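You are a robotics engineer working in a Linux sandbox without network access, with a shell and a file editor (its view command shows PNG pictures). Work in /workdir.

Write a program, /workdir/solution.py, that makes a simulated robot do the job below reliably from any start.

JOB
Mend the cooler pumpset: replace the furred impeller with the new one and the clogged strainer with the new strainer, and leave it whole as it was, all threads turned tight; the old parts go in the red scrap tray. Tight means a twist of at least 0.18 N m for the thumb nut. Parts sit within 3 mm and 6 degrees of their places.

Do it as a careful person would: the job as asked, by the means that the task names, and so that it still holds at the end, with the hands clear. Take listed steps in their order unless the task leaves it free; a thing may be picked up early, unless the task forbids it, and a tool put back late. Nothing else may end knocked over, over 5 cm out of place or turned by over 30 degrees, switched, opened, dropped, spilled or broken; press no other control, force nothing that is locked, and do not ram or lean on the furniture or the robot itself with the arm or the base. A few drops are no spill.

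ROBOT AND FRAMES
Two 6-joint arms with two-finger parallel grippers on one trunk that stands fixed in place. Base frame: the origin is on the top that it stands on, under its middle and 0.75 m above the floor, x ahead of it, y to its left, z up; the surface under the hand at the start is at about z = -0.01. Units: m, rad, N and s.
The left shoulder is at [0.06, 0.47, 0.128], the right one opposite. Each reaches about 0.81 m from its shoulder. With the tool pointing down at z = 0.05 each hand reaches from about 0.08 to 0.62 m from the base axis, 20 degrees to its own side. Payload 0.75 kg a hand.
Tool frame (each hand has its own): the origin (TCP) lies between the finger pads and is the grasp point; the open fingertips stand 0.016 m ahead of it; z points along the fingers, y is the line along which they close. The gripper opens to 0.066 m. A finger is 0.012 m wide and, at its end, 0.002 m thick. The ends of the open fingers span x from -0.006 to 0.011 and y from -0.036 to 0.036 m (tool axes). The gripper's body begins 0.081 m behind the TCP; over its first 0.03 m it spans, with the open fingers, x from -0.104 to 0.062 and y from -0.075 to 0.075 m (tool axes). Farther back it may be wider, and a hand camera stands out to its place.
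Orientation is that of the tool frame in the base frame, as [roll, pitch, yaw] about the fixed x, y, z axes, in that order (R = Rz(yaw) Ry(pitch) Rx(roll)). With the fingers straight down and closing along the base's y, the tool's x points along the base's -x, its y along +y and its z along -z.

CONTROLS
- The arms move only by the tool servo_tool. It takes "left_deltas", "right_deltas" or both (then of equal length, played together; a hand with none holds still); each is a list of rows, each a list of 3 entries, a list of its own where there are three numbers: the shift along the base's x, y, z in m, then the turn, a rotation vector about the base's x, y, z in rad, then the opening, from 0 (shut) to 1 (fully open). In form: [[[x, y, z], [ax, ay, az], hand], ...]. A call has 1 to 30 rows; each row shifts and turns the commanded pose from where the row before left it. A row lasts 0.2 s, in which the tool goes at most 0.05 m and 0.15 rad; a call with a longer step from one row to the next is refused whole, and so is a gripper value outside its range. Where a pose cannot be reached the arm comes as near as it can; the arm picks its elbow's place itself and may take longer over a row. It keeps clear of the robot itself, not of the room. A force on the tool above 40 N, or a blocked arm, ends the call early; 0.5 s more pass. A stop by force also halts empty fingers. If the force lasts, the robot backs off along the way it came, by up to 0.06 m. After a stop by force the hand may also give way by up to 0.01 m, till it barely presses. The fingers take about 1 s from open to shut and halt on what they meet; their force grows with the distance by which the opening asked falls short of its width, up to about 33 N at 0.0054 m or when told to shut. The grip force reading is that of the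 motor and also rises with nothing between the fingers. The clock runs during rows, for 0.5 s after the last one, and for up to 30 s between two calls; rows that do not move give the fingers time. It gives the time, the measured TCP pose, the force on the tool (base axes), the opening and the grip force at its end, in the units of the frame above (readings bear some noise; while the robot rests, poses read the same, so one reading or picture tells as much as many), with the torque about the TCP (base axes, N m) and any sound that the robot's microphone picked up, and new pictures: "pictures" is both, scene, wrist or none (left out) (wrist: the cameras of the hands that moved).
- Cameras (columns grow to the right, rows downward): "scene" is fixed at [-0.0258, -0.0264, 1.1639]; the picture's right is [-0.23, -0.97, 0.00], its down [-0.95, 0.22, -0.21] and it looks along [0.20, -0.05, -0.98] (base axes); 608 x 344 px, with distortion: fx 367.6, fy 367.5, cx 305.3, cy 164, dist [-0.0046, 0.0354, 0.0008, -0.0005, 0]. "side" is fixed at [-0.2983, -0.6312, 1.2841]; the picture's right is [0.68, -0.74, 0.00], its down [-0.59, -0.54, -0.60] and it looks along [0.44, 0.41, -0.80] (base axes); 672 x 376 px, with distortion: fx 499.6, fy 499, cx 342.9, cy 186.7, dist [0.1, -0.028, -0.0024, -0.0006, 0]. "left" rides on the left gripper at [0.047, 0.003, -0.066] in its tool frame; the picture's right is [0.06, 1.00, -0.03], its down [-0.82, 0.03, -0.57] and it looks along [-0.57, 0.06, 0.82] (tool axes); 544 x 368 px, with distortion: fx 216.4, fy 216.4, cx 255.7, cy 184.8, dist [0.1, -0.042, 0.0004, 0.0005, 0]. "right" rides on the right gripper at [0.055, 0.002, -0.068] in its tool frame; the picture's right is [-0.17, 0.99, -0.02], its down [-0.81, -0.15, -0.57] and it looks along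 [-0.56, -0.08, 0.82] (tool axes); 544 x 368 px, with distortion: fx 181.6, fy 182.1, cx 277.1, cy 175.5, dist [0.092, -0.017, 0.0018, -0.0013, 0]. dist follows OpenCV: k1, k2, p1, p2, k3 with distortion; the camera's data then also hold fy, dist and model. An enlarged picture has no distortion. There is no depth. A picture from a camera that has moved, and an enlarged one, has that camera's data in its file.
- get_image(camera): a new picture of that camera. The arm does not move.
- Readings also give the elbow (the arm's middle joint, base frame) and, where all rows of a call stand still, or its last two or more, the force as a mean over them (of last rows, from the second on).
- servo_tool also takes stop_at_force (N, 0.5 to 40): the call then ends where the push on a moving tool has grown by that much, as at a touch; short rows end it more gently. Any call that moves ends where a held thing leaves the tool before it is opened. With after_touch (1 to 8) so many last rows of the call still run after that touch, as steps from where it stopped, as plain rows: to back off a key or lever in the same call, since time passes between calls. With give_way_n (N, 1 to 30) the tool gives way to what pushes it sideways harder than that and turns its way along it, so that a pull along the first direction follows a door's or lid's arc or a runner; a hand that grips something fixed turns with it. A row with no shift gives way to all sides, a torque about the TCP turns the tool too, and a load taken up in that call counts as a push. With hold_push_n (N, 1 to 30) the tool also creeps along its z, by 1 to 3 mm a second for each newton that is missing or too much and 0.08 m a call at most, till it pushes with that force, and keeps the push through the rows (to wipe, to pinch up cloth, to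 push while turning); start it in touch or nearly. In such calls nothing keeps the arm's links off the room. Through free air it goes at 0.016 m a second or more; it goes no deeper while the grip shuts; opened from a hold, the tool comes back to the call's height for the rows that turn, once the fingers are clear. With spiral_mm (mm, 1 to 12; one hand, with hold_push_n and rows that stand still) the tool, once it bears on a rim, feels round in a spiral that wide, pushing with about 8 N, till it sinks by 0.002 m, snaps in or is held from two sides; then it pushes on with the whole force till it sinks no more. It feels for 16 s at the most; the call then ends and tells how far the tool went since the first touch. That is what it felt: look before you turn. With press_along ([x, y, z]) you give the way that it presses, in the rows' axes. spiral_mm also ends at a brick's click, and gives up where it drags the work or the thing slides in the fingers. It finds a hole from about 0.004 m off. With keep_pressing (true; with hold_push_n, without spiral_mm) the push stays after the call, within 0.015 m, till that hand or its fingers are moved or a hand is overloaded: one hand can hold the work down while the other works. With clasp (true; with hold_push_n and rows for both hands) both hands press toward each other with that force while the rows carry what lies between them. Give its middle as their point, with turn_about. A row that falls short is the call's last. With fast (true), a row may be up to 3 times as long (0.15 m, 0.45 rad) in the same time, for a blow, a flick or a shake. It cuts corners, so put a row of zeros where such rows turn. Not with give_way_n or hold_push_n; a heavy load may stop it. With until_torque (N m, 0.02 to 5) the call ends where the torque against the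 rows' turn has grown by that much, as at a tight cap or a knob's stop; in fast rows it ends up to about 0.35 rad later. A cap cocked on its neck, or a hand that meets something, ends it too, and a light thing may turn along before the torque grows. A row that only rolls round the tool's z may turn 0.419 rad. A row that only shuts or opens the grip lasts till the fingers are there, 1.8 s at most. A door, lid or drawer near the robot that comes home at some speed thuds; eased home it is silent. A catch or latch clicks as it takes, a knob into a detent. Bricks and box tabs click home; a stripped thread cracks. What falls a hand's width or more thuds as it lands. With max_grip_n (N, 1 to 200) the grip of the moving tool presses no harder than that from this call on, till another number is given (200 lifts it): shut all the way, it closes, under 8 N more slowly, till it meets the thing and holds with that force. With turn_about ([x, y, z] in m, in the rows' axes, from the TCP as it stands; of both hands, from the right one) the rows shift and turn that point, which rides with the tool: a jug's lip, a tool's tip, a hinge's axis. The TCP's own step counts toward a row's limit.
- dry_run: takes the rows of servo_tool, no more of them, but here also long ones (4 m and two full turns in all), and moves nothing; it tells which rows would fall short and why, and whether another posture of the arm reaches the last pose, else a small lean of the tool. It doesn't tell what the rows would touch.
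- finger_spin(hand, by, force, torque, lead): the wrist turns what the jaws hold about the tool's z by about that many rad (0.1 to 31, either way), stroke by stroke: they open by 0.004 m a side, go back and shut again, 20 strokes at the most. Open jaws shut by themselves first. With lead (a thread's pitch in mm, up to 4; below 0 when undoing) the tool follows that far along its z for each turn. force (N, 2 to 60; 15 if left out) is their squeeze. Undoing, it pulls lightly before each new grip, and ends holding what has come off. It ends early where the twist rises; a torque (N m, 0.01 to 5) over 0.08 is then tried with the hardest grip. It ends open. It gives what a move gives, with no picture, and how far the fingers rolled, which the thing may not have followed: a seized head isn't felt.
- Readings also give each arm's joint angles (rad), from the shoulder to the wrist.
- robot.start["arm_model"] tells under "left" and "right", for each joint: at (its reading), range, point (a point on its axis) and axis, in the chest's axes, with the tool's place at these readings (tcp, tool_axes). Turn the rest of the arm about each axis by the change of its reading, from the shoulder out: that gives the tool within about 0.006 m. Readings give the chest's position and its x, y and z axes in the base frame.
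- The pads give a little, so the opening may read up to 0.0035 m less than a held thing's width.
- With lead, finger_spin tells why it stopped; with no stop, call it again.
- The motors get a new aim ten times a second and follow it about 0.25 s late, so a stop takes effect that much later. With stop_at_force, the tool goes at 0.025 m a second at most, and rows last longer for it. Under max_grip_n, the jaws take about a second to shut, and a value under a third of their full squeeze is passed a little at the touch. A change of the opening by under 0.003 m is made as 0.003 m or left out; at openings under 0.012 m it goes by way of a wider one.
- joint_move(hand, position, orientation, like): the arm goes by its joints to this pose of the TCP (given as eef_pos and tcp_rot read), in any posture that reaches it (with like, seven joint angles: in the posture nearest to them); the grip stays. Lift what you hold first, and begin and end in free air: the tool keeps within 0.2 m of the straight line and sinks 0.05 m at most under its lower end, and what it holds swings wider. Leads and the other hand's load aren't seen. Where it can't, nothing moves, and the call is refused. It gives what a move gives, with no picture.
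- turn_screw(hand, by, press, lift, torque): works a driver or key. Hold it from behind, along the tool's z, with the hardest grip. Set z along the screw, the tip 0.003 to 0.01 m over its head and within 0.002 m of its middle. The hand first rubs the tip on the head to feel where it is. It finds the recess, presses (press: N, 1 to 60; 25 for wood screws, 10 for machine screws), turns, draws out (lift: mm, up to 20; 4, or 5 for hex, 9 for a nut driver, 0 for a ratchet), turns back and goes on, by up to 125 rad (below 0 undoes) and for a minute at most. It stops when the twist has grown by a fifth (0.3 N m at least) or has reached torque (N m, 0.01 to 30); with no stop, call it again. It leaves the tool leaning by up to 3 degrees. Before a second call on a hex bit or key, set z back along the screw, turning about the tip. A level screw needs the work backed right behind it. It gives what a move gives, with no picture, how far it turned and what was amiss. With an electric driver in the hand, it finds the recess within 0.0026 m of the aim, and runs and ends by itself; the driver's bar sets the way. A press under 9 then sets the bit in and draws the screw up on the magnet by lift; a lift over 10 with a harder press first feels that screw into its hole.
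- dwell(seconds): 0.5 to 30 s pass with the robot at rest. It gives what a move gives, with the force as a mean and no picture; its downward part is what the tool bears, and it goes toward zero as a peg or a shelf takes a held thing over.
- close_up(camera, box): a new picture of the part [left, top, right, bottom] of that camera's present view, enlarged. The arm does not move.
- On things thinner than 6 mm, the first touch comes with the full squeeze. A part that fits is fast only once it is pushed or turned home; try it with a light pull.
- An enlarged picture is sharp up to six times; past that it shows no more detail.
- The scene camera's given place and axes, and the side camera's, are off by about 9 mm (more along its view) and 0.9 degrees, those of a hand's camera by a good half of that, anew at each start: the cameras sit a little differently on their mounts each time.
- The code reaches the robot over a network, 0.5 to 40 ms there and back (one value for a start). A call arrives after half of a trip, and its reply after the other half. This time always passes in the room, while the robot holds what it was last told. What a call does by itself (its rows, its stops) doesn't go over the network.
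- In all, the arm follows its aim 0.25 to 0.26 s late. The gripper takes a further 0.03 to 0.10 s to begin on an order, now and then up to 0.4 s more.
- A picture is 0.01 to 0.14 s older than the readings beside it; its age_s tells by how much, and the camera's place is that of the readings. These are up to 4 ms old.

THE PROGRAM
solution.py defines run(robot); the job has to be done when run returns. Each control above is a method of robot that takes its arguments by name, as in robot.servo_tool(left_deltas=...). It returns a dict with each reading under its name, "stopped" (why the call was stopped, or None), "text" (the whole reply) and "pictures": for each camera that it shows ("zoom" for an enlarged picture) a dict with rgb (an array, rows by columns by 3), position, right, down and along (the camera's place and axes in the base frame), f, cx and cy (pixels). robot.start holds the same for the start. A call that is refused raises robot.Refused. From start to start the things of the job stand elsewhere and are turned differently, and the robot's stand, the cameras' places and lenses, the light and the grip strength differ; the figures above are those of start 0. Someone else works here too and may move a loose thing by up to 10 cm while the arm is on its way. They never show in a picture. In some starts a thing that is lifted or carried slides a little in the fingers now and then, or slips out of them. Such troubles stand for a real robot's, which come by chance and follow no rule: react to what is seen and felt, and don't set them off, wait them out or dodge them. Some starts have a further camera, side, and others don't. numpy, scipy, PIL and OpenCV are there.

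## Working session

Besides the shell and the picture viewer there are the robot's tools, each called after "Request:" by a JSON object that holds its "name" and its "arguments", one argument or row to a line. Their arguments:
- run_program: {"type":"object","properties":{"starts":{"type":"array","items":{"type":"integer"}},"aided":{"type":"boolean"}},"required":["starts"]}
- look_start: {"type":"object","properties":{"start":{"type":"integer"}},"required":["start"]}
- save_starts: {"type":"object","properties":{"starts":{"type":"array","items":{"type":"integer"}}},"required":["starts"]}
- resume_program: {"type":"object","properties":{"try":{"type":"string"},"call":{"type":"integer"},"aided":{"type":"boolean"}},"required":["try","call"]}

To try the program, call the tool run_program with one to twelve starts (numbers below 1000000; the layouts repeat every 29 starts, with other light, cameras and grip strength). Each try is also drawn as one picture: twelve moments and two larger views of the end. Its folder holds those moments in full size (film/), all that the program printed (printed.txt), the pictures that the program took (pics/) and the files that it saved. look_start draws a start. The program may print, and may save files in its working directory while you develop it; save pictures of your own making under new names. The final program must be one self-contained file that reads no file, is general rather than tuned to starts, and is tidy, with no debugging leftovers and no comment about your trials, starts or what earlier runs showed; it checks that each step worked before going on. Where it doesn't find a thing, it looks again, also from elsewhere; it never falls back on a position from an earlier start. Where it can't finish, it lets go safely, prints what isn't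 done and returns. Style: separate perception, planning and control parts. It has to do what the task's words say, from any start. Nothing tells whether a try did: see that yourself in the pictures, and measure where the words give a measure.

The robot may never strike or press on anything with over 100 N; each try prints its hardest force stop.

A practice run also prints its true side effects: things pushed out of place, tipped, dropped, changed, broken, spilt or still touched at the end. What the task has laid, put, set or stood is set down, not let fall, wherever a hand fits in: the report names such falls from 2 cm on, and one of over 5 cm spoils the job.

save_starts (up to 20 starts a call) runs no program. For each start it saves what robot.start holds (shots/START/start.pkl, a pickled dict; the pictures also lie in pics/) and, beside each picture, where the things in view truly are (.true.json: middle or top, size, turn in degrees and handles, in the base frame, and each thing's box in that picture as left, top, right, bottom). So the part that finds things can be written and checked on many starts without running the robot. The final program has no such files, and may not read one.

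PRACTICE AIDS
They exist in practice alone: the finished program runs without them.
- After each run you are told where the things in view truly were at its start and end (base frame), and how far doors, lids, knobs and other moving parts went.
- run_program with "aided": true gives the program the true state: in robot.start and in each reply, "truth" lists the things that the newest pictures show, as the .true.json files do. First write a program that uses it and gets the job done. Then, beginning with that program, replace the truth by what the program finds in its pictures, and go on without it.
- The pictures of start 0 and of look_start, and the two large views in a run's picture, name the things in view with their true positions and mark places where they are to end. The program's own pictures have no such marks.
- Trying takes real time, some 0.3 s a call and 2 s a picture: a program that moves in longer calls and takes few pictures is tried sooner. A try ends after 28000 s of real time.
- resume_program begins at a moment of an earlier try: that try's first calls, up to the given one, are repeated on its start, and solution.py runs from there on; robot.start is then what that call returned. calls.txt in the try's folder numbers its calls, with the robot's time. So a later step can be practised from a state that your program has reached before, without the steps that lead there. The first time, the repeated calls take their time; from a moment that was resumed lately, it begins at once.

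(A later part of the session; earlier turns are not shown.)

View /workdir/pics/m.png

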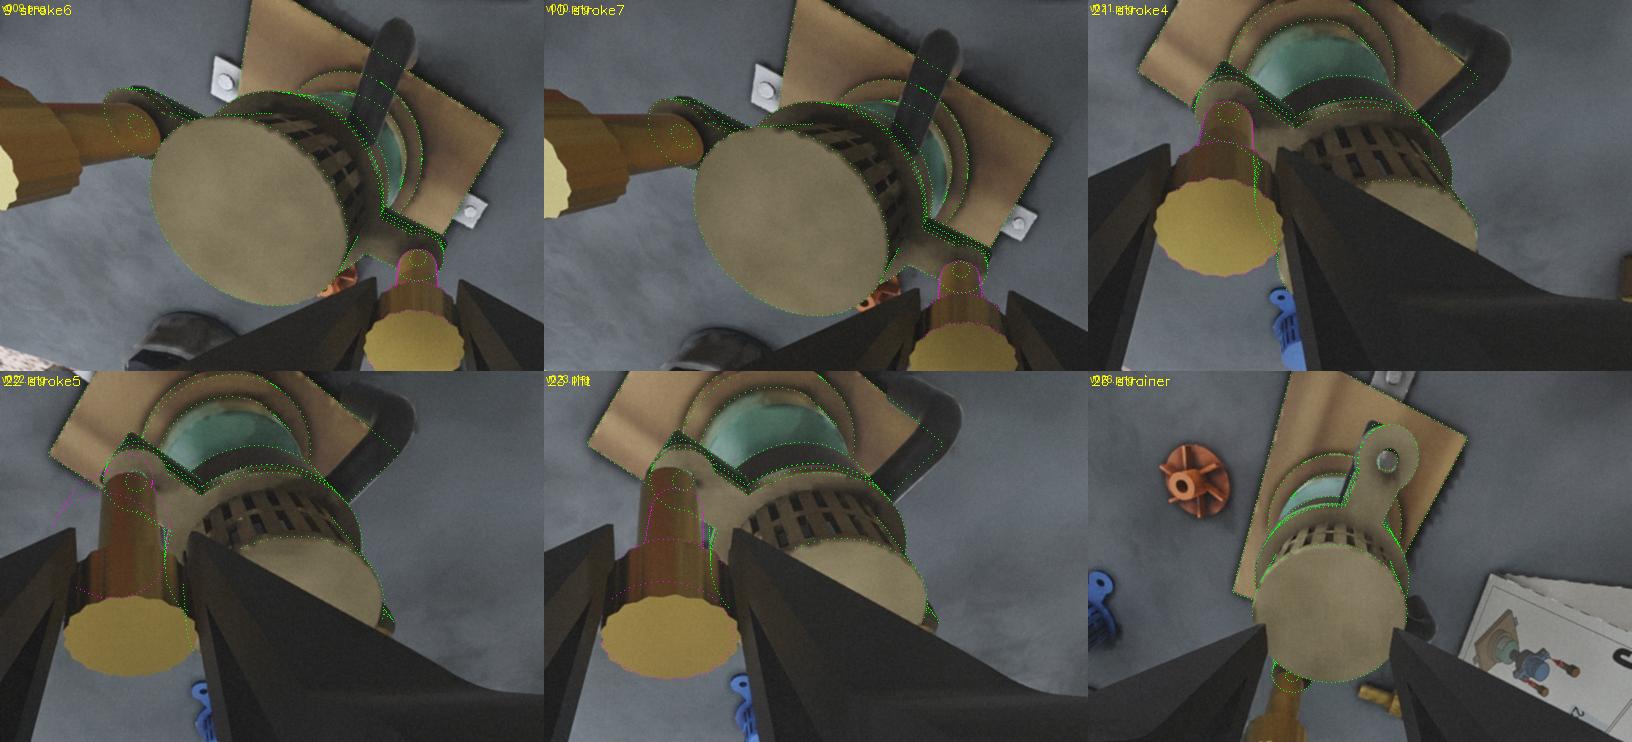

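```bash
cd /workdir && ls -la . src dev runs && cat build.sh && cat src/a_geometry.py src/b_shape.py src/c_parts.py
```

```text
.:
total 80
drwxr-xr-x  9 agent agent  4096 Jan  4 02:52 .
drwxr-xr-x 22 root  root   4096 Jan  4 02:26 ..
drwxr-xr-x  2 agent agent  4096 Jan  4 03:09 __pycache__
-rwxr-xr-x  1 agent agent   147 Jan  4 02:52 build.sh
drwxr-xr-x  2 agent agent  4096 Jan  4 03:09 dev
-rw-r--r--  1 agent agent   389 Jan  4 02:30 mont.py
drwxr-xr-x  2 agent agent  4096 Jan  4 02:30 pics
drwxr-xr-x 14 agent agent  4096 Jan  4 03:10 runs
drwxr-xr-x 17 agent agent  4096 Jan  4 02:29 shots
-rw-r--r--  1 agent agent 31450 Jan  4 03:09 solution.py
drwxr-xr-x  2 agent agent  4096 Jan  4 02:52 src
drwxr-xr-x  3 agent agent  4096 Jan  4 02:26 start0
-rw-r--r--  1 agent agent   656 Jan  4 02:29 summ.py

dev:
total 841424
drwxr-xr-x 2 agent agent      4096 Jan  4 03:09 .
drwxr-xr-x 9 agent agent      4096 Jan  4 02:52 ..
-rw-r--r-- 1 agent agent 427853132 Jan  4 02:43 cal1.pkl
-rw-r--r-- 1 agent agent      1461 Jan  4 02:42 cal1.py
-rw-r--r-- 1 agent agent 330542966 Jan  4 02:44 cal2.pkl
-rw-r--r-- 1 agent agent       806 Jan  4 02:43 cal2.py
-rw-r--r-- 1 agent agent 103142516 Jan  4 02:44 cal3.pkl
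-rw-r--r-- 1 agent agent      1372 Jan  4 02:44 cal3.py
-rw-r--r-- 1 agent agent       712 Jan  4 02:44 cal4.py
-rw-r--r-- 1 agent agent      2830 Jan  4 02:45 cal5.py
-rw-r--r-- 1 agent agent       586 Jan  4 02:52 debug.py
-rw-r--r-- 1 agent agent      1816 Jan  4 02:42 dims.py
-rw-r--r-- 1 agent agent      2201 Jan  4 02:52 exp1.py
-rw-r--r-- 1 agent agent      4545 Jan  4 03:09 exp2.py
-rw-r--r-- 1 agent agent      3079 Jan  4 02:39 kin.py
-rw-r--r-- 1 agent agent      2597 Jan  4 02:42 lib.py
-rw-r--r-- 1 agent agent      1248 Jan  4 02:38 plot.py

runs:
total 56
drwxr-xr-x 14 agent agent 4096 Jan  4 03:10 .
drwxr-xr-x  9 agent agent 4096 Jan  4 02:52 ..
drwxr-xr-x  4 agent agent 4096 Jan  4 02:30 002_start14
drwxr-xr-x  4 agent agent 4096 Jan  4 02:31 003_start4
drwxr-xr-x  4 agent agent 4096 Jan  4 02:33 004_start1
drwxr-xr-x  4 agent agent 4096 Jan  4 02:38 005_start1
drwxr-xr-x  4 agent agent 4096 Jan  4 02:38 005_start4
drwxr-xr-x  4 agent agent 4096 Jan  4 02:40 006_start1
drwxr-xr-x  4 agent agent 4096 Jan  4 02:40 006_start3
drwxr-xr-x  4 agent agent 4096 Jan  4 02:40 006_start6
drwxr-xr-x  4 agent agent 4096 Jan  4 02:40 006_start9
drwxr-xr-x  4 agent agent 4096 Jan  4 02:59 007_start4
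drwxr-xr-x  4 agent agent 4096 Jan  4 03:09 008_start4
drwxr-xr-x  4 agent agent 4096 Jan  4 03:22 009_start4

src:
total 48
drwxr-xr-x 2 agent agent 4096 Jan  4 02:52 .
drwxr-xr-x 9 agent agent 4096 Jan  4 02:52 ..
-rw-r--r-- 1 agent agent 1705 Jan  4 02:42 a_geometry.py
-rw-r--r-- 1 agent agent 4306 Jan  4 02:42 b_shape.py
-rw-r--r-- 1 agent agent 1906 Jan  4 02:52 c_parts.py
-rw-r--r-- 1 agent agent 8968 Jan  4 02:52 d_view.py
-rw-r--r-- 1 agent agent 9434 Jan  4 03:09 g_arm.py
#!/bin/bash
cd /workdir; cat src/[a-z]_*.py > solution.py; for f in "$@"; do cat dev/$f.py >> solution.py; done; python3 -m py_compile solution.py
import cv2
import numpy as np
from scipy.spatial.transform import Rotation

MM = 0.001
DEG = np.pi / 180


# ======================================================================================
# Geometry: poses are 4x4 matrices
# ======================================================================================

def rot(vector):
    return Rotation.from_rotvec(vector).as_matrix()


def rotvec(matrix):
    return Rotation.from_matrix(matrix).as_rotvec()


def pose(place=(0, 0, 0), axes=None):
    result = np.eye(4)
    result[:3, 3] = place
    if axes is not None:
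        result[:3, :3] = axes
    return result


def spin(angle):
    return pose(axes=rot([0, 0, angle]))


def up(height):
    return pose([0, 0, height])


def inverse(frame):
    return pose(-frame[:3, :3].T @ frame[:3, 3], frame[:3, :3].T)


def apply(frame, points):
    return np.asarray(points, float) @ frame[:3, :3].T + frame[:3, 3]


def gap(start, end):
    """Shift and rotation vector, in the outer frame's axes, that lead from start to end."""
    return np.r_[end[:3, 3] - start[:3, 3], rotvec(end[:3, :3] @ start[:3, :3].T)]


def nudged(frame, step):
    """The pose that lies one gap() further on."""
    return pose(frame[:3, 3] + step[:3], rot(step[3:6]) @ frame[:3, :3])


def offset(reference, frame):
    """Shift and rotation vector of a pose in the reference's own axes."""
    return gap(np.eye(4), inverse(reference) @ frame)


def yaw_of(frame):
    return np.arctan2(frame[1, 0], frame[0, 0])


def wrap(angle, period=2 * np.pi):
    return (angle + period / 2) % period - period / 2


def length(vector):
    return float(np.linalg.norm(vector))


DOWN = pose(axes=np.diag([-1.0, 1.0, -1.0]))


# ======================================================================================
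# Perception: shapes
# ======================================================================================

class Shape:
    """Upright cylinders and boxes (in mm) with sample points along their edges."""

    def __init__(self, scale=1.0):
        self.unit = scale * MM
        self.step = 1.6
        self.samples = np.zeros((0, 8))   # point, tangent, radius of an outline, side of the solid
        self.cylinders = []
        self.boxes = []

    def _add(self, points, tangents, radius=0.0, side=0.0):
        rows = np.zeros((len(points), 8))
        rows[:, :3], rows[:, 3:6], rows[:, 6], rows[:, 7] = points, tangents, radius, side
        self.samples = np.vstack([self.samples, rows])

    def line(self, start, end, radius=0.0, side=0.0):
        start, end = np.array(start, float), np.array(end, float)
        count = max(1, int(length(end - start) / self.step + 0.37))
        share = (np.arange(count)[:, None] + 0.5) / count
        self._add(start + share * (end - start), (end - start) / length(end - start), radius, side)

    def ring(self, radius, z, y=0.0, side=0.0):
        count = max(16, int(2 * np.pi * radius / self.step))
        angle = (np.arange(count) + 0.5) * 2 * np.pi / count
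        cos, sin, zero = np.cos(angle), np.sin(angle), np.zeros(count)
        self._add(np.c_[radius * cos, y + radius * sin, z + zero], np.c_[-sin, cos, zero], side=side)

    def cylinder(self, radius, low, high, y=0.0, edges="top foot wall"):
        self.cylinders.append((y, radius, low, high))
        if "top" in edges:
            self.ring(radius, high, y, side=-1)
        if "foot" in edges:
            self.ring(radius, low, y, side=1)
        if "wall" in edges:
            for sign in (-1, 1):
                self.line([0, y, low], [0, y, high], radius=sign * radius)

    def box(self, half_x, half_y, low, high, edges="top foot"):
        self.boxes.append((np.array([-half_x, -half_y, low]), np.array([half_x, half_y, high])))
        corners = [(half_x, half_y), (-half_x, half_y), (-half_x, -half_y), (half_x, -half_y)]
        for name, z, side in (("top", high, -1), ("foot", low, 1)):
            if name in edges:
                for k in range(4):
                    self.line([*corners[k - 1], z], [*corners[k], z], side=side)

    def edges(self, eye):
        """Edge points (m), their tangents and whether an eye at that place sees them."""
        points, radius = self.samples[:, :3].copy(), self.samples[:, 6]
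        toward = eye[:2] / self.unit - points[:, :2]
        distance = np.maximum(np.linalg.norm(toward, axis=1), 1e-6)
        angle = np.arctan2(toward[:, 1], toward[:, 0])
        angle += np.sign(radius) * np.arccos(np.minimum(np.abs(radius) / distance, 1))
        points[:, :2] += np.abs(radius)[:, None] * np.c_[np.cos(angle), np.sin(angle)]
        probes = points + 0.3 * self.samples[:, 7:8] * [0, 0, 1]
        points *= self.unit
        buried = self.blocks(probes * self.unit, probes * self.unit + 1e-6)
        seen = (distance > 1.05 * np.abs(radius)) & ~buried & ~self.blocks(points, eye)
        return points, self.samples[:, 3:6], seen

    def blocks(self, points, eye, grow=-0.15):
        """Whether the solids, grown by so many mm, cut the lines from the points to the eye."""
        start = points / self.unit
        ray = eye / self.unit - start
        ray = np.where(np.abs(ray) < 1e-9, 1e-9, ray)
        hit = np.zeros(len(start), bool)
        for y, radius, low, high in self.cylinders:
            flat = start[:, :2] - [0, y]
            square = (ray[:, :2] ** 2).sum(1)
            middle = -(flat * ray[:, :2]).sum(1) / square
            half = np.sqrt(np.maximum(middle ** 2 - ((flat ** 2).sum(1) - (radius + grow) ** 2) / square, 0))
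            ends = (np.array([[low - grow], [high + grow]]) - start[:, 2]) / ray[:, 2]
            enter = np.maximum(np.maximum(middle - half, ends.min(0)), 0)
            hit |= enter < np.minimum(np.minimum(middle + half, ends.max(0)), 1)
        for low, high in self.boxes:
            ends = np.array([(low - grow - start) / ray, (high + grow - start) / ray])
            hit |= np.maximum(ends.min(0).max(1), 0) < np.minimum(ends.max(0).min(1), 1)
        return hit


# Measures in mm of a pumpset whose studs stand 100 mm apart. The pump's frame lies on the
# shaft, level with the casing's rim, with y through the studs; a part's lies in its underside.
STUD_Y = 50.0
COVER_PLATE = 4.3
STRAINER_PLATE = 3.4
NUT_SEAT = COVER_PLATE + STRAINER_PLATE
RIM_HEIGHT = 127.5
THREAD_PITCH = 0.93


def add_plate(shape, low, high):
    shape.cylinder(31.6, low, high)
    shape.box(7.6, STUD_Y, low, high)
    for y in (-STUD_Y, STUD_Y):
        shape.cylinder(10.0, low, high, y)
        shape.ring(3.2, high, y, side=1)


def add_strainer(shape, z=0.0):
    add_plate(shape, z, z + STRAINER_PLATE)
    shape.cylinder(25.9, z + STRAINER_PLATE, z + 32.9, edges="top wall")


def add_nut(shape, z=0.0, y=0.0):
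    shape.cylinder(7.0, z, z + 32.9, y, edges="foot wall")
    shape.cylinder(12.2, z + 32.9, z + 46.2, y)


def add_body(shape):
    shape.cylinder(31.5, -20.9, 0)
    shape.box(8.1, 58.6, -7.5, 0)
    fine, shape.step = shape.step, 3.0
    shape.cylinder(13.6, -55, -20.9, edges="wall")
    shape.cylinder(32.0, -60, -55, edges="")
    shape.cylinder(35.0, -95.3, -60, edges="foot wall")
    shape.cylinder(45.2, -115.4, -95.3)
    shape.box(58.0, 82.0, -125.5, -115.4)
    shape.step = fine


def finger_points(side, width, points):
    """Points given from a finger's inner face (mm), in the tool's frame (mm)."""
    return (np.array(points, float) + [0, width / MM / 2, 0]) * [1, side, 1]


def finger_shape(width):
    shape = Shape()
    shape.step = 0.7
    for side in (-1, 1):
        for ends in ([(8.6, 0, 16), (-1.3, -0.1, 15.9)], [(-1.3, -0.1, 15.9), (-18.1, 4.65, -30)],
                     [(8.6, 1.45, 16), (15.65, 17.5, -20)]):
            shape.line(*finger_points(side, width, ends))
    return shape


FINGER_OUTLINE = [(8.6, 0, 16), (8.6, 1.5, 16), (16.6, 19.8, -25), (19, 80, -24), (-25, 80, -48),
                  (-25, 6.5, -48), (-1.3, 0, 16)]
```

```bash
cd /workdir && cat src/d_view.py src/g_arm.py
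```

```text
# ======================================================================================
# Perception: pictures and the fitting of shapes to their edges
# ======================================================================================

def camera_pose(picture):
    axes = np.array([picture["right"], picture["down"], picture["along"]], float).T
    return pose(picture["position"], Rotation.from_matrix(axes).as_matrix())


def lens_matrix(picture):
    return np.array([[picture["f"], 0, picture["cx"]],
                     [0, picture.get("fy", picture["f"]), picture["cy"]], [0, 0, 1]])


def sample(image, pixels):
    pixels = np.asarray(pixels, np.float32)
    flat = pixels.reshape(len(pixels), -1, 2)
    values = cv2.remap(image, flat, None, cv2.INTER_LINEAR, borderMode=cv2.BORDER_CONSTANT)
    return values.reshape(pixels.shape[:-1] + image.shape[2:])


class View:
    """An undistorted picture, its camera's pose and what is known to stand in the way."""

    def __init__(self, picture, camera=None):
        self.lens = lens_matrix(picture)
        self.rgb = np.ascontiguousarray(picture["rgb"], np.uint8)
        if picture.get("dist") is not None:
            self.rgb = cv2.undistort(self.rgb, self.lens, np.array(picture["dist"], float))
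        self.camera = camera_pose(picture) if camera is None else camera
        self.size = np.array(self.rgb.shape[1::-1])
        self.free = np.zeros(self.rgb.shape[:2], np.uint8)
        self.free[3:-3, 3:-3] = 255
        self.obstacles = []
        tone = np.log(cv2.GaussianBlur(self.rgb.astype(np.float32), (0, 0), 0.9) + 60)
        red, green, blue = cv2.split(tone)
        tone = cv2.merge([(red + green + blue) / 3, 1.5 * (red - green), 0.75 * (red + green) - 1.5 * blue])
        dx, dy = cv2.Sobel(tone, -1, 1, 0, scale=1 / 8), cv2.Sobel(tone, -1, 0, 1, scale=1 / 8)
        self.tensor = cv2.merge([(dx * dx - dy * dy).sum(2), 2 * (dx * dy).sum(2), (dx * dx + dy * dy).sum(2)])
        self.grain = max(float(np.sqrt(np.percentile(self.tensor[::3, ::3, 2], 30))), 0.0015)

    def project(self, points):
        local = apply(inverse(self.camera), points)
        return (local @ self.lens.T)[..., :2] / np.maximum(local[..., 2:], 1e-3)

    def rays(self, pixels):
        pixels = np.asarray(pixels, float)
        lifted = np.concatenate([pixels, np.ones_like(pixels[..., :1])], -1)
        return lifted @ np.linalg.inv(self.lens).T @ self.camera[:3, :3].T

    def on_level(self, pixels, z):
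        rays = self.rays(pixels)
        return self.camera[:3, 3] + rays * (z - self.camera[2, 3]) / rays[..., 2:]

    def shows(self, points):
        seen = sample(self.free, self.project(points)) > 250
        for shape, frame in self.obstacles:
            local = inverse(frame)
            seen &= ~shape.blocks(apply(local, points), apply(local, self.camera[:3, 3]), grow=0.8)
        return seen

    def outline(self, shape, frame):
        """Visible edge points in the shape's frame, with their pixels and normals."""
        points, tangents, seen = shape.edges(apply(inverse(frame), self.camera[:3, 3]))
        seen &= self.shows(apply(frame, points))
        pixels = self.project(apply(frame, points[seen]))
        along = self.project(apply(frame, points[seen] + 1e-4 * tangents[seen])) - pixels
        along /= np.maximum(np.linalg.norm(along, axis=1, keepdims=True), 1e-9)
        return points[seen], pixels, along[:, ::-1] * [1, -1], seen

    def contrast(self, tensor, normal_x, normal_y):
        """How much the colour changes across an edge with this normal, less than along it."""
        aligned = tensor[..., 0] * (normal_x ** 2 - normal_y ** 2) + tensor[..., 1] * 2 * normal_x * normal_y
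        return np.sqrt(np.maximum(2 * aligned - tensor[..., 2], 0))

    def belief(self, contrast):
        """Contrast as a trust, from 0 to 1, that it is an edge and not grain."""
        return contrast ** 2 / (contrast ** 2 + (2.5 * self.grain + 0.004) ** 2)

    def crossings(self, pixels, normals, reach):
        """Offsets and trust of the edges met along each normal within so many pixels."""
        steps = np.arange(-reach, reach + 0.1, 0.5)
        tensor = sample(self.tensor, pixels[:, None] + steps[:, None] * normals[:, None])
        profile = self.contrast(tensor, normals[:, :1], normals[:, 1:])
        profile = cv2.GaussianBlur(profile, (5, 1), 1.0)
        before, here, after = profile[:, :-2], profile[:, 1:-1], profile[:, 2:]
        peak = (here > before) & (here >= after)
        fine = 0.25 * (after - before) / np.maximum(2 * here - before - after, 1e-9)
        return steps[1:-1] + np.where(peak, fine, 0), np.where(peak, self.belief(here), 0)


class Fit:
    """A fitted pose, the share of its edges that the picture bears out, and their number."""

    def __init__(self, frame, support=0.0, count=0):
        self.frame, self.support, self.count = frame, support, count


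def pixel_slopes(view, frame, points, normals):
    """Motion of edge pixels along their normals for a shift and turn in the shape's axes."""
    relative = inverse(view.camera) @ frame
    local = apply(relative, points)
    scaled = normals * [view.lens[0, 0], view.lens[1, 1]] / local[:, 2:]
    by_shift = np.c_[scaled, -(scaled * local[:, :2]).sum(1) / local[:, 2]] @ relative[:3, :3]
    return np.c_[by_shift, np.cross(points, by_shift)]


def pull_of_edges(offsets, trust, moved, blur):
    """Where the nearby edges draw each sample, and how firmly."""
    miss = offsets - moved[:, None]
    weights = trust * np.exp(-0.5 * (miss / blur) ** 2)
    total = weights.sum(1)
    return (weights * miss).sum(1) / (total + 1e-9), total / (total + 0.25)


def refine(view, shape, frame, blur=4.0, prior=None, spread=(0.02,) * 3 + (0.1,) * 3):
    """Draw a pose onto the edges; spread says how far it is likely to lie from the prior."""
    prior = frame if prior is None else prior
    stiffness = np.diag(1 / np.square(spread))
    while True:
        points, pixels, normals, _ = view.outline(shape, frame)
        if len(points) < 12:
            return Fit(frame)
        offsets, trust = view.crossings(pixels, normals, np.ceil(2.5 * blur + 2))
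        for _ in range(6):
            moved = ((view.project(apply(frame, points)) - pixels) * normals).sum(1)
            miss, weight = pull_of_edges(offsets, trust, moved, blur)
            slopes = pixel_slopes(view, frame, points, normals)
            weighted = slopes.T * weight / (2 * blur) ** 2
            step = np.linalg.solve(weighted @ slopes + stiffness, weighted @ miss - stiffness @ offset(prior, frame))
            frame = frame @ nudged(np.eye(4), step)
        if blur <= 0.8:
            break
        blur = max(0.8, blur * 0.6)
    moved = ((view.project(apply(frame, points)) - pixels) * normals).sum(1)
    support = (trust * np.exp(-0.5 * ((offsets - moved[:, None]) / 1.0) ** 2)).max(1)
    return Fit(frame, float(support.mean()), len(points))


def slide(view, shape, frame, reach, count=3):
    """The best places, with scores, for a shape that is slid by up to reach (m) across the view."""
    depth = apply(inverse(view.camera), frame[:3, 3])[2]
    _, pixels, normals, _ = view.outline(shape, frame)
    if len(pixels) < 12:
        return []
    if not hasattr(view, "layers"):
        view.layers = []
        for angle in np.arange(12) * np.pi / 12:
            layer = view.belief(view.contrast(view.tensor, np.cos(angle), np.sin(angle)))
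            layer = cv2.GaussianBlur(cv2.dilate(layer.astype(np.float32), np.ones((3, 3))), (0, 0), 1.5)
            view.layers.append((layer - 0.5 * cv2.GaussianBlur(layer, (0, 0), 8))[::2, ::2])
    span = int(np.clip(reach * view.lens[0, 0] / depth / 2, 2, 150))
    layers = [np.pad(layer, span + 1) for layer in view.layers]
    votes = np.zeros((2 * span + 1,) * 2, np.float32)
    bins = np.round(np.arctan2(normals[:, 1], normals[:, 0]) * 12 / np.pi).astype(int) % 12
    for (column, row), k in zip(np.round(pixels / 2).astype(int) + 1, bins):
        votes += layers[k][row:row + 2 * span + 1, column:column + 2 * span + 1]
    rows, columns = np.nonzero(votes == cv2.dilate(votes, np.ones((5, 5))))
    found = []
    for k in np.argsort(-votes[rows, columns])[:count]:
        pixel = view.project(frame[:3, 3]) + 2 * (np.array([columns[k], rows[k]]) - span)
        place = view.camera[:3, 3] + depth * view.rays(pixel)
        found.append((votes[rows[k], columns[k]] / (len(pixels) + 20), pose(place, frame[:3, :3])))
    return found


def search(view, shape, guesses, reach, spread, keep=8):
    """The best fit of a shape from several guessed poses, each slid across the view."""
    found = [hit for guess in guesses for hit in slide(view, shape, guess, reach)]
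    found.sort(key=lambda hit: -hit[0])
    fits = [refine(view, shape, frame, 4.0, spread=spread) for _, frame in found[:keep]]
    return max(fits, key=lambda fit: fit.support * fit.count / (fit.count + 20), default=Fit(guesses[0]))


# ======================================================================================
# Control: one arm with its hand and camera
# ======================================================================================

class Kinematics:
    JOINTS = [0, 1, 3, 4, 5, 6]

    def __init__(self, start, side):
        model, chest = start["arm_model"][side], np.array(start["chest position"])
        self.zero = np.array(model["at"])[self.JOINTS]
        self.points = np.array(model["point"])[self.JOINTS] + chest
        self.axes = np.array(model["axis"])[self.JOINTS]
        self.axes /= np.linalg.norm(self.axes, axis=1, keepdims=True)
        self.tool = pose(model["tcp"] + chest, Rotation.from_matrix(np.transpose(model["tool_axes"])).as_matrix())
        self.shoulder = self.points[1]
        self.wrist = apply(inverse(self.tool), self.points[4])
        self.span = length(self.points[2] - self.points[1]) + length(self.points[4] - self.points[2])

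    def chain(self, angles):
        """The tool's pose, and a point and the direction of each joint's axis."""
        frame, points, axes = np.eye(4), [], []
        for point, axis, turn in zip(self.points, self.axes, rot(self.axes * (angles - self.zero)[:, None])):
            points.append(apply(frame, point))
            axes.append(frame[:3, :3] @ axis)
            frame = frame @ pose(point - turn @ point, turn)
        return frame @ self.tool, np.array(points), np.array(axes)

    def forward(self, angles):
        return self.chain(angles)[0]

    def jacobian(self, angles, point=(0, 0, 0)):
        tool, points, axes = self.chain(angles)
        return np.vstack([np.cross(axes, apply(tool, point) - points).T, axes.T])

    def solve(self, target, angles):
        angles = np.array(angles, float)
        for _ in range(40):
            error = gap(self.forward(angles), target)
            if np.abs(error).max() < 1e-6:
                break
            slopes = self.jacobian(angles)
            step = np.linalg.solve(slopes.T @ slopes + 1e-6 * np.eye(6), slopes.T @ error)
            angles += step * min(1, 0.3 / np.abs(step).max())
        return angles


class Arm:
    """Moves a soft arm, whose joints stand still until their command has taken up a slack."""

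    SLACK = np.array([0.0025, 0.019, 0.005, 0.003, 0.0045, 0.005])
    JITTER = np.array([0.0006, 0.002, 0.0012, 0.001, 0.0012, 0.002])

    def __init__(self, robot, side):
        self.robot, self.side = robot, side
        self.model = Kinematics(robot.start, side)
        self.wound = np.zeros(6)
        self.opening = 1.0
        self._read(robot.start)
        self.command = self.tool

    def _read(self, reply):
        self.reply = reply
        turn = Rotation.from_euler("xyz", reply[self.side + "_tcp_rot"]).as_matrix()
        self.tool = pose(reply[self.side + "_eef_pos"], turn)
        self.angles = self.model.solve(self.tool, np.array(reply[self.side + "_joint angles"])[Kinematics.JOINTS])
        self.width = reply[self.side + "_gripper_width"]
        self.force = np.array(reply[self.side + "_force"])

    def aim(self):
        return self.model.forward(self.angles + self.wound)

    def send(self, steps, rest=1, **options):
        """Shift and turn the command row by row, and keep count of it and of the slack."""
        steps = list(steps) + [np.zeros(6)] * rest
        rows = [[step[:3].tolist(), step[3:].tolist(), self.opening] for step in steps]
        before, aim = self.angles, self.aim()
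        self._read(self.robot.servo_tool(**{self.side + "_deltas": rows}, **options))
        for step in steps:
            aim, self.command = nudged(aim, step), nudged(self.command, step)
        moved = self.angles - before
        wound = np.clip(self.model.solve(aim, self.angles) - self.angles, -self.SLACK, self.SLACK)
        self.wound = np.where(np.abs(moved) > 0.004, np.sign(moved) * self.SLACK, wound)
        if self.reply["stopped"]:
            self.command, self.wound = self.tool, np.zeros(6)
        return self.reply["stopped"]

    def play(self, aims, **options):
        aims = [self.aim()] + list(aims)
        return self.send([gap(a, b) for a, b in zip(aims, aims[1:])], **options)

    def roll(self, angle, advance=0.0, pace=0.4, **options):
        """Turn the wrist alone, while the tool goes so far along its axis."""
        count = int(np.ceil(abs(angle) / pace))
        axis = self.command[:3, 2]
        return self.send([np.r_[axis * advance, axis * angle] / max(count, 1)] * count, **options)

    def line(self, target, pace=0.03, **options):
        """Go straight to a pose, at so many metres a row."""
        way = gap(self.tool, target)
        count = int(max(1, np.ceil(length(way[:3]) / pace), np.ceil(length(way[3:]) / 0.08)))
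        start, done = self.tool, 0
        while done < count:
            angles, wound, aims = self.angles, self.wound, []
            for done in range(done + 1, min(count, done + 28) + 1):
                following = self.model.solve(nudged(start, way * done / count), angles)
                wound = np.clip(wound + 4 * (following - angles), -self.SLACK, self.SLACK)
                angles = following
                aims.append(self.model.forward(angles + wound))
            if self.play(aims, **options):
                return self.reply["stopped"]
        return None

    def error(self, target, point):
        return gap(self.tool @ pose(point), target @ pose(point))

    def inch(self, target, tolerance, point=(0, 0, 0)):
        """One small step toward a pose, by those joints that gain more than their jitter costs."""
        error = self.error(target, point) / tolerance
        slopes = self.model.jacobian(self.angles, point) / tolerance[:, None]
        best, best_cost = None, np.inf
        for choice in range(1, 64):
            used = (choice >> np.arange(6)) & 1 == 1
            step = np.zeros(6)
            normal = slopes[:, used].T @ slopes[:, used] + np.eye(used.sum()) / 0.1 ** 2
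            step[used] = np.linalg.solve(normal, slopes[:, used].T @ error)
            wound = np.where(used, np.sign(step) * self.SLACK, self.wound)
            jitter = used * (self.JITTER + 0.08 * np.abs(wound - self.wound))
            cost = ((slopes @ step - error) ** 2).sum() + ((slopes * jitter) ** 2).sum()
            if cost < best_cost:
                best, best_cost = step * min(1, 0.04 / max(np.abs(step).max(), 1e-9)) + wound, cost
        return self.play([self.model.forward(self.angles + best)])

    def settle(self, target, tolerance, point=(0, 0, 0), tries=8):
        """Bring the read pose within a tolerance of the target, at a point that rides on the tool."""
        way = gap(self.tool, target)
        if length(way[:3]) > 0.008 or length(way[3:]) > 0.04:
            self.line(target, pace=0.015)
        for _ in range(tries):
            if np.abs(self.error(target, point) / tolerance).max() < 1:
                return True
            self.inch(target, tolerance, point)
        return False

    def grip(self, width, force=200):
        self.opening = float(np.clip(width / 0.066, 0, 1))
        self.play([], rest=4, max_grip_n=force)


def tolerance(across, height, tilt, turn):
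    """Tolerances in mm and degrees as a vector."""
    return np.array([across * MM, across * MM, height * MM, tilt * DEG, tilt * DEG, turn * DEG])


def zoom_box(picture, camera, points, margin=0.0):
    """The part of a camera's view that shows these points."""
    local = apply(inverse(camera), points)
    local[:, 2] = np.maximum(local[:, 2], np.linalg.norm(local[:, :2], axis=1) / 1.4)
    pixels = cv2.projectPoints(local, np.zeros(3), np.zeros(3), lens_matrix(picture),
                               np.array(picture.get("dist", np.zeros(5)), float))[0][:, 0]
    size = np.array(picture["rgb"].shape[1::-1])
    extent = np.ptp(pixels, axis=0) + 2 * margin * picture["f"] / np.median(local[:, 2])
    half = size * np.clip((extent / size).max(), 1 / 6, 0.95) / 2
    middle = np.clip((pixels.min(0) + pixels.max(0)) / 2, half, size - half)
    return [int(round(value)) for value in (*(middle - half), *(middle + half))]


class Hand(Arm):
    def __init__(self, robot, side):
        super().__init__(robot, side)
        self.picture = robot.start["pictures"][side]
        self.mount = inverse(self.tool) @ camera_pose(self.picture)

    def view(self, points, margin=0.006, mask=True):
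        camera = self.tool @ self.mount
        reply = self.robot.close_up(camera=self.side, box=zoom_box(self.picture, camera, points, margin))
        view = View(reply["pictures"]["zoom"], camera)
        for side in (-1, 1) if mask else ():
            outline = view.project(apply(self.tool, finger_points(side, self.width, FINGER_OUTLINE) * MM))
            cv2.fillPoly(view.free, [outline.round().astype(np.int32)], 0)
            cv2.polylines(view.free, [outline.round().astype(np.int32)], True, 0, 9)
        return view

    def calibrate(self):
        """Find where the camera sits from the outline of the fingers."""
        shape = finger_shape(self.width)
        view = self.view(apply(self.tool, shape.samples[:, :3] * MM), 0.004, mask=False)
        guesses = [pose(view.camera[:3, 2] * depth * MM) @ self.tool for depth in range(-12, 13, 3)]
        fit = search(view, shape, guesses, 0.016, (0.005,) * 3 + (0.005,) * 3, keep=14)
        self.mount = inverse(fit.frame) @ view.camera
        return fit
```

```bash
cd /workdir && cat dev/debug.py dev/exp2.py dev/lib.py dev/dims.py; cat mont.py
```

```text
import pickle, time
np.set_printoptions(precision=2,suppress=True,linewidth=200)
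def fmt(g): return np.r_[g[:3]*1e3,g[3:]/DEG]
NPIC=[0]
def dump(view,items,text):
    im=view.rgb.copy()
    for k,(sh,T) in enumerate(items):
        for p in view.outline(sh,T)[1]:
            x,y=np.round(p).astype(int);im[y,x]=[(0,255,0),(255,0,255),(0,255,255)][k%3]
    NPIC[0]+=1;cv2.putText(im,f'{NPIC[0]} {text}',(3,14),0,.45,(255,255,0));cv2.imwrite(f'v{NPIC[0]:03d}.png',im[...,::-1])
def extra(o): return [l for l in o['text'].split('\n') if not l.startswith(('left_','right_','chest','t:'))]
def run(robot):
  log=[]
  try: run2(robot,log)
  finally: pickle.dump(log,open('log.pkl','wb'))
def run2(robot,log):
    T={t['name']:t for t in robot.start['truth'] if 'centre' in t};t=T['pump cover'];sc=t['size'][0]/.1204;u=sc*MM
    P=pose([*t['centre'][:2],t['foot_top_z'][0]])@spin((t['yaw']+90)*DEG);c=P[:3,3].copy()
    h=Hand(robot,'right');o=Hand(robot,'left');o.line(pose([.3,.47,.27])@DOWN)
    h.line(pose([.25,-.3,.25])@DOWN);h.grip(.04);f=h.calibrate();print('cal',f.support)
    sh=Shape(sc);add_body(sh);add_plate(sh,0,COVER_PLATE);add_strainer(sh,COVER_PLATE)
    nut=Shape(sc);nut.step=1;add_nut(nut);Z={-1:0,1:0};last={}
    cu=robot.close_up
    class R:
        servo_tool=robot.servo_tool
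        def close_up(s,**k): r=cu(**k);last['p']=r['pictures']['zoom'];last['t']=r['truth'];return r
    h.robot=R();h.robot.servo_tool=robot.servo_tool
    N=lambda k:P@pose([0,k*50*u,NUT_SEAT*u+Z[k]])
    def look(tag,k=None,first=False):
        nonlocal P
        v=h.view(apply(P,np.array([[x,y,z] for x in(-30,30) for y in(-60,60) for z in(0,30)])*u),.01 if first else 0)
        if first:
            s2=Shape(sc);add_body(s2);add_strainer(s2,COVER_PLATE);add_nut(s2,NUT_SEAT,50);add_nut(s2,NUT_SEAT,-50)
            P=search(v,s2,[up(d)@P@spin(a) for d in np.arange(-.015,.016,.005) for a in(-.05,0,.05)],.03,[.02]*3+[.06]*3).frame
        v.obstacles=[(nut,N(j)) for j in Z]
        f=refine(v,sh,P,5,spread=[.005]*3+[.02]*3);d=fmt(offset(P,f.frame));P=f.frame;it=[(sh,P)]
        if k:
            v.obstacles=[(sh,P)];g=refine(v,nut,N(k),8,spread=[.001,.001,.005,.03,.03,.001]);Z[k]+=offset(N(k),g.frame)[2];it.append((nut,g.frame))
            print(tag,'%.2f'%f.support,'nut %.2f z %.2f'%(g.support,Z[k]/u),fmt(offset(N(k),g.frame))[[0,1,3,4]],'tool',apply(inverse(N(k)),h.tool[:3,3])*1e3,(P[:3,:3].T@h.tool[:3,2])[:2]/DEG,h.width)
        else: print(tag,'%.2f'%f.support,d,h.width)
        v.obstacles=[];dump(v,it,tag);log.append(dict(tag=tag,pic=last['p'],cam=v.camera,free=v.free,P=P,tool=h.tool,sc=sc,Z=dict(Z),k=k,truth=last['t']))
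    def at(x,y,z,keep=False):
        G=P@pose(np.array([x,y,z])*u)@DOWN
        return G@spin(yaw_of(inverse(G)@h.tool)) if keep else G
    def down(x,y,below):
        h.line(pose([*h.tool[:2,3],.26],h.tool[:3,:3]));R0=(P@DOWN)[:3,:3];h.line(pose([x,y,.26],R0));z=P[2,3]-RIM_HEIGHT*u+below
        h.line(pose([x,y,z+.02],R0));print('down',z)
        for i in range(10):
            h.send([np.array([0,0,-.0013,0,0,0])]*2);print('  ',np.r_[(h.tool[2,3]-z)*1e3,(h.command[2,3]-z)*1e3,h.force],h.reply['stopped'])
        h.grip(h.width+.012);h.line(up(.05)@h.tool,.01)
        v=h.view([[x+a,y+b,z-below] for a in(-.04,.04) for b in(-.06,.06)]);dump(v,[],'parked');log.append(dict(tag='parked',pic=last['p'],cam=v.camera,free=v.free,P=pose([x,y,z-below],P[:3,:3]),sc=sc))
        h.line(pose([x,y,.26],R0))
    def tour(tag):
        for yaw in(-1.2,1.2):h.line(at(0,0,75)@spin(yaw));look(tag)
        h.line(P@spin(.8)@pose([-.07,0,.06],rot([0,-.6,0]))@DOWN);look(tag);h.line(at(0,0,70));look(tag)
    for k in(-1,1):
        h.grip(24.4*u+.009)
        h.settle(at(0,k*50,95),tolerance(3,3,2,2));look('first',k,k==-1)
        h.roll(2.7-h.angles[5]);h.settle(at(0,k*50,75,1),tolerance(1,2,.7,9));look('hover',k)
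        for i in range(16):
            z0=Z[k]
            h.settle(at(0,k*50,48+Z[k]/u,1),tolerance(.6,1.5,.7,9),tries=5)
            h.grip(0,200 if i==0 else 15);s=h.roll(-5.4)
            if s:print(extra(h.reply))
            look(f'stroke{i}',k)
            if Z[k]-z0<.0002 and i>1:break
            h.grip(24.4*u+.009);h.roll(2.7-h.angles[5])
        Z[k]+=.02;print(h.line(up(.02)@h.tool,.004));look('lift',k);h.line(up(.015)@h.tool);del Z[k];h.roll(1-h.angles[5])
        down(.4,-.25+k*.04,40*u)
    def lift(tag,z,w,x,y,below):
        h.grip(w);h.settle(at(3,0,z+25),tolerance(1,2,.7,1));look(tag+'_hover');h.settle(at(3,0,z),tolerance(.7,1,.7,1));look(tag+'_at');h.grip(0,200);look(tag+'_held')
        for i in range(8):
            h.send([np.array([0,0,.002,0,0,0])]*2);print('  ',np.r_[(h.tool[2,3]-P[2,3])*1e3,(h.command[2,3]-P[2,3])*1e3,h.force],h.reply['stopped'])
        look(tag+'_up');down(x,y,below*u)
    tour('strainer');lift('strainer',32,.066,.24,-.23,27.7)
    sh=Shape(sc);add_body(sh);add_plate(sh,0,COVER_PLATE)
    tour('cover');lift('cover',COVER_PLATE+18.5/sc,.05,.32,-.28,COVER_PLATE+18.5/sc)
    sh=Shape(sc);add_body(sh)
    tour('impeller');print(last['t']);lift('impeller',-2+16/sc,.028,.14,.0,16+16/sc)
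    tour('empty')
import glob,pickle,sys,os
for f in sorted(glob.glob('/workdir/src/[a-z]_*.py')): exec(compile(open(f).read(),f,'exec'))
from plot import grid,panel
np.set_printoptions(precision=2,suppress=True,linewidth=200)
def draw(view,items,text='',z=1,crop=None):
    im=cv2.resize(view.rgb,None,fx=z,fy=z,interpolation=cv2.INTER_CUBIC);allp=[]
    for k,(sh,T) in enumerate(items):
        px=view.outline(sh,T)[1];allp.append(px)
        for p in px:
            x,y=np.round((p+.5)*z-.5).astype(int);im[y:y+1+(z>1.5),x:x+1+(z>1.5)]=[(0,255,0),(255,0,255),(0,255,255)][k%3]
    if crop:
        P=np.vstack(allp);c=((P.min(0)+P.max(0))/2*z).astype(int) if len(P) else np.array(im.shape[1::-1])//2
        x=max(0,min(c[0]-crop[0]//2,im.shape[1]-crop[0]));y=max(0,min(c[1]-crop[1]//2,im.shape[0]-crop[1]));im=im[y:y+crop[1],x:x+crop[0]].copy()
    cv2.putText(im,text,(3,14),0,.45,(255,255,0));return im
def fmt(g): return np.r_[g[:3]*1e3,g[3:]/DEG]
def bundle(obs,D,free,blurs=(4,3,2,2,1.5,1,1,.8,.8),sig=3.):
    """obs: dicts view,model,T,key(start) ; D holds dims plus (key,name) per-start entries"""
    D0=dict(D)
    def mk(o,D):
        d={k:v for k,v in D.items() if isinstance(k,str)};d.update({k[1]:v for k,v in D.items() if not isinstance(k,str) and k[0]==o['key']})
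        return o['model'](d,Shape(o['scale']))
    for blur in blurs:
      for rep in range(2):
        n=len(free);H=np.eye(n)/sig**2;g=np.array([D0[k]-D[k] for k in free])/sig**2;back=[]
        for o in obs:
            v,T=o['view'],o['T'];sh=mk(o,D);P,px,nr,seen=v.outline(sh,T)
            off,tr=v.crossings(px,nr,np.ceil(2.5*blur+2));miss,w=pull_of_edges(off,tr,np.zeros(len(P)),blur)
            o['sup']=(tr*np.exp(-.5*off**2)).max(1).mean();w=w/blur**2
            A=pixel_slopes(v,T,P,nr);B=np.zeros((len(P),n));eye=apply(inverse(T),v.camera[:3,3])
            for i,k in enumerate(free):
                if not isinstance(k,str) and k[0]!=o['key']:continue
                d=dict(D);d[k]+=1e-3;s2=mk(o,d);s2.cylinders=[];s2.boxes=[];Q=s2.edges(eye)[0]
                if len(Q)==len(seen):B[:,i]=((Q[seen]-P)*A[:,:3]).sum(1)/1e-3
            K=np.diag(1/np.square(o.get('spread',[.02]*3+[.05]*3)));o.setdefault('prior',T)
            Ai=np.linalg.inv(A.T*w@A+K);AB=A.T*w@B;ga=A.T*w@miss-K@offset(o['prior'],T)
            H+=B.T*w@B-AB.T@Ai@AB;g+=B.T*w@miss-AB.T@Ai@ga;back.append((Ai,AB,ga))
        x=np.linalg.solve(H,g)
        for k,dx in zip(free,x):D[k]+=dx
        for o,(Ai,AB,ga) in zip(obs,back):o['T']=o['T']@nudged(np.eye(4),Ai@(ga-AB@x))
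    return dict(zip(free,np.sqrt(np.diag(np.linalg.inv(H)))))
D=dict(stud=50,flange=30.3,ear=10.2,arm=7.5,plate=3.6,cage=24,str_h=33.8,sleeve=7,sleeve_h=33,head=12.2,nut_h=46.4,
 cov=3.6,case=30.3,case_h=20,lug=9,lug_y=60,lug_h=6,neck=13,motor=34,motor_z=-55,collar=45,collar_z=-98,bx=55,by=80,board_z=-113,table=-128,hole=3.4,
 disc=21.6,disc_h=2.4,hub=7.5,bore=3.7,imp_h=30,vane_h=12,vane_r=23,vane_t=1.0)
def strainer(d,sh,z=0,holes=True):
    sh.cylinder(d['flange'],z,z+d['plate']);sh.cylinder(d['cage'],z+d['plate'],z+d['str_h'],edges='top wall')
    sh.box(d['arm'],50,z,z+d['plate'])
    for y in(-50,50):
        sh.cylinder(d['ear'],z,z+d['plate'],y)
        if holes: sh.ring(d['hole'],z+d['plate'],y)
    return sh
def nut(d,sh,z=0,y=0):
    sh.cylinder(d['sleeve'],z,z+d['sleeve_h'],y,'foot wall');sh.cylinder(d['head'],z+d['sleeve_h'],z+d['nut_h'],y)
    return sh
def body(d,sh):
    sh.cylinder(d['case'],-d['case_h'],0);sh.box(d['lug'],d['lug_y'],-d['lug_h'],0)
    sh.step=3
    sh.cylinder(d['neck'],d['motor_z'],-d['case_h'],edges='wall');sh.cylinder(d['motor'],d['collar_z'],d['motor_z']-5,edges='foot wall')
    sh.cylinder(d['motor']-3,d['collar_z'],d['motor_z'],edges='')
    sh.cylinder(d['collar'],d['board_z'],d['collar_z']);sh.box(d['bx'],d['by'],d['table'],d['board_z'])
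    sh.step=1.6
    return sh
def pump(d,sh):
    body(d,sh);strainer(d,sh,d['cov'],False)
    sh.cylinder(d['flange'],0,d['cov'],edges='');sh.box(d['arm'],50,0,d['cov'],'foot')
    for y,k in((-50,'n0'),(50,'n1')):
        sh.cylinder(d['ear'],0,d['cov'],y,'foot');nut(d,sh,d['cov']+d['plate']+d.get(k,0),y)
    return sh
def impeller(d,sh):
    sh.step=1.0
    sh.cylinder(d['disc'],0,d['disc_h'],edges='top foot');sh.cylinder(d['hub'],d['disc_h'],d['vane_h'],edges='');sh.cylinder(d['hub'],d['vane_h'],d['imp_h'],edges='top wall');sh.ring(d['bore'],d['imp_h'])
    return sh
import sys
from PIL import Image, ImageDraw
out=sys.argv[1]; n=int(sys.argv[2]); fs=sys.argv[3:]
ims=[Image.open(f).convert('RGB') for f in fs]
w=max(i.width for i in ims);h=max(i.height for i in ims)
W=Image.new('RGB',(n*w,-(-len(ims)//n)*h))
for k,i in enumerate(ims):
    ImageDraw.Draw(i).text((2,2),fs[k].split('/')[-1],fill=(255,255,0))
    W.paste(i,((k%n)*w,(k//n)*h))
W.save(out)
```

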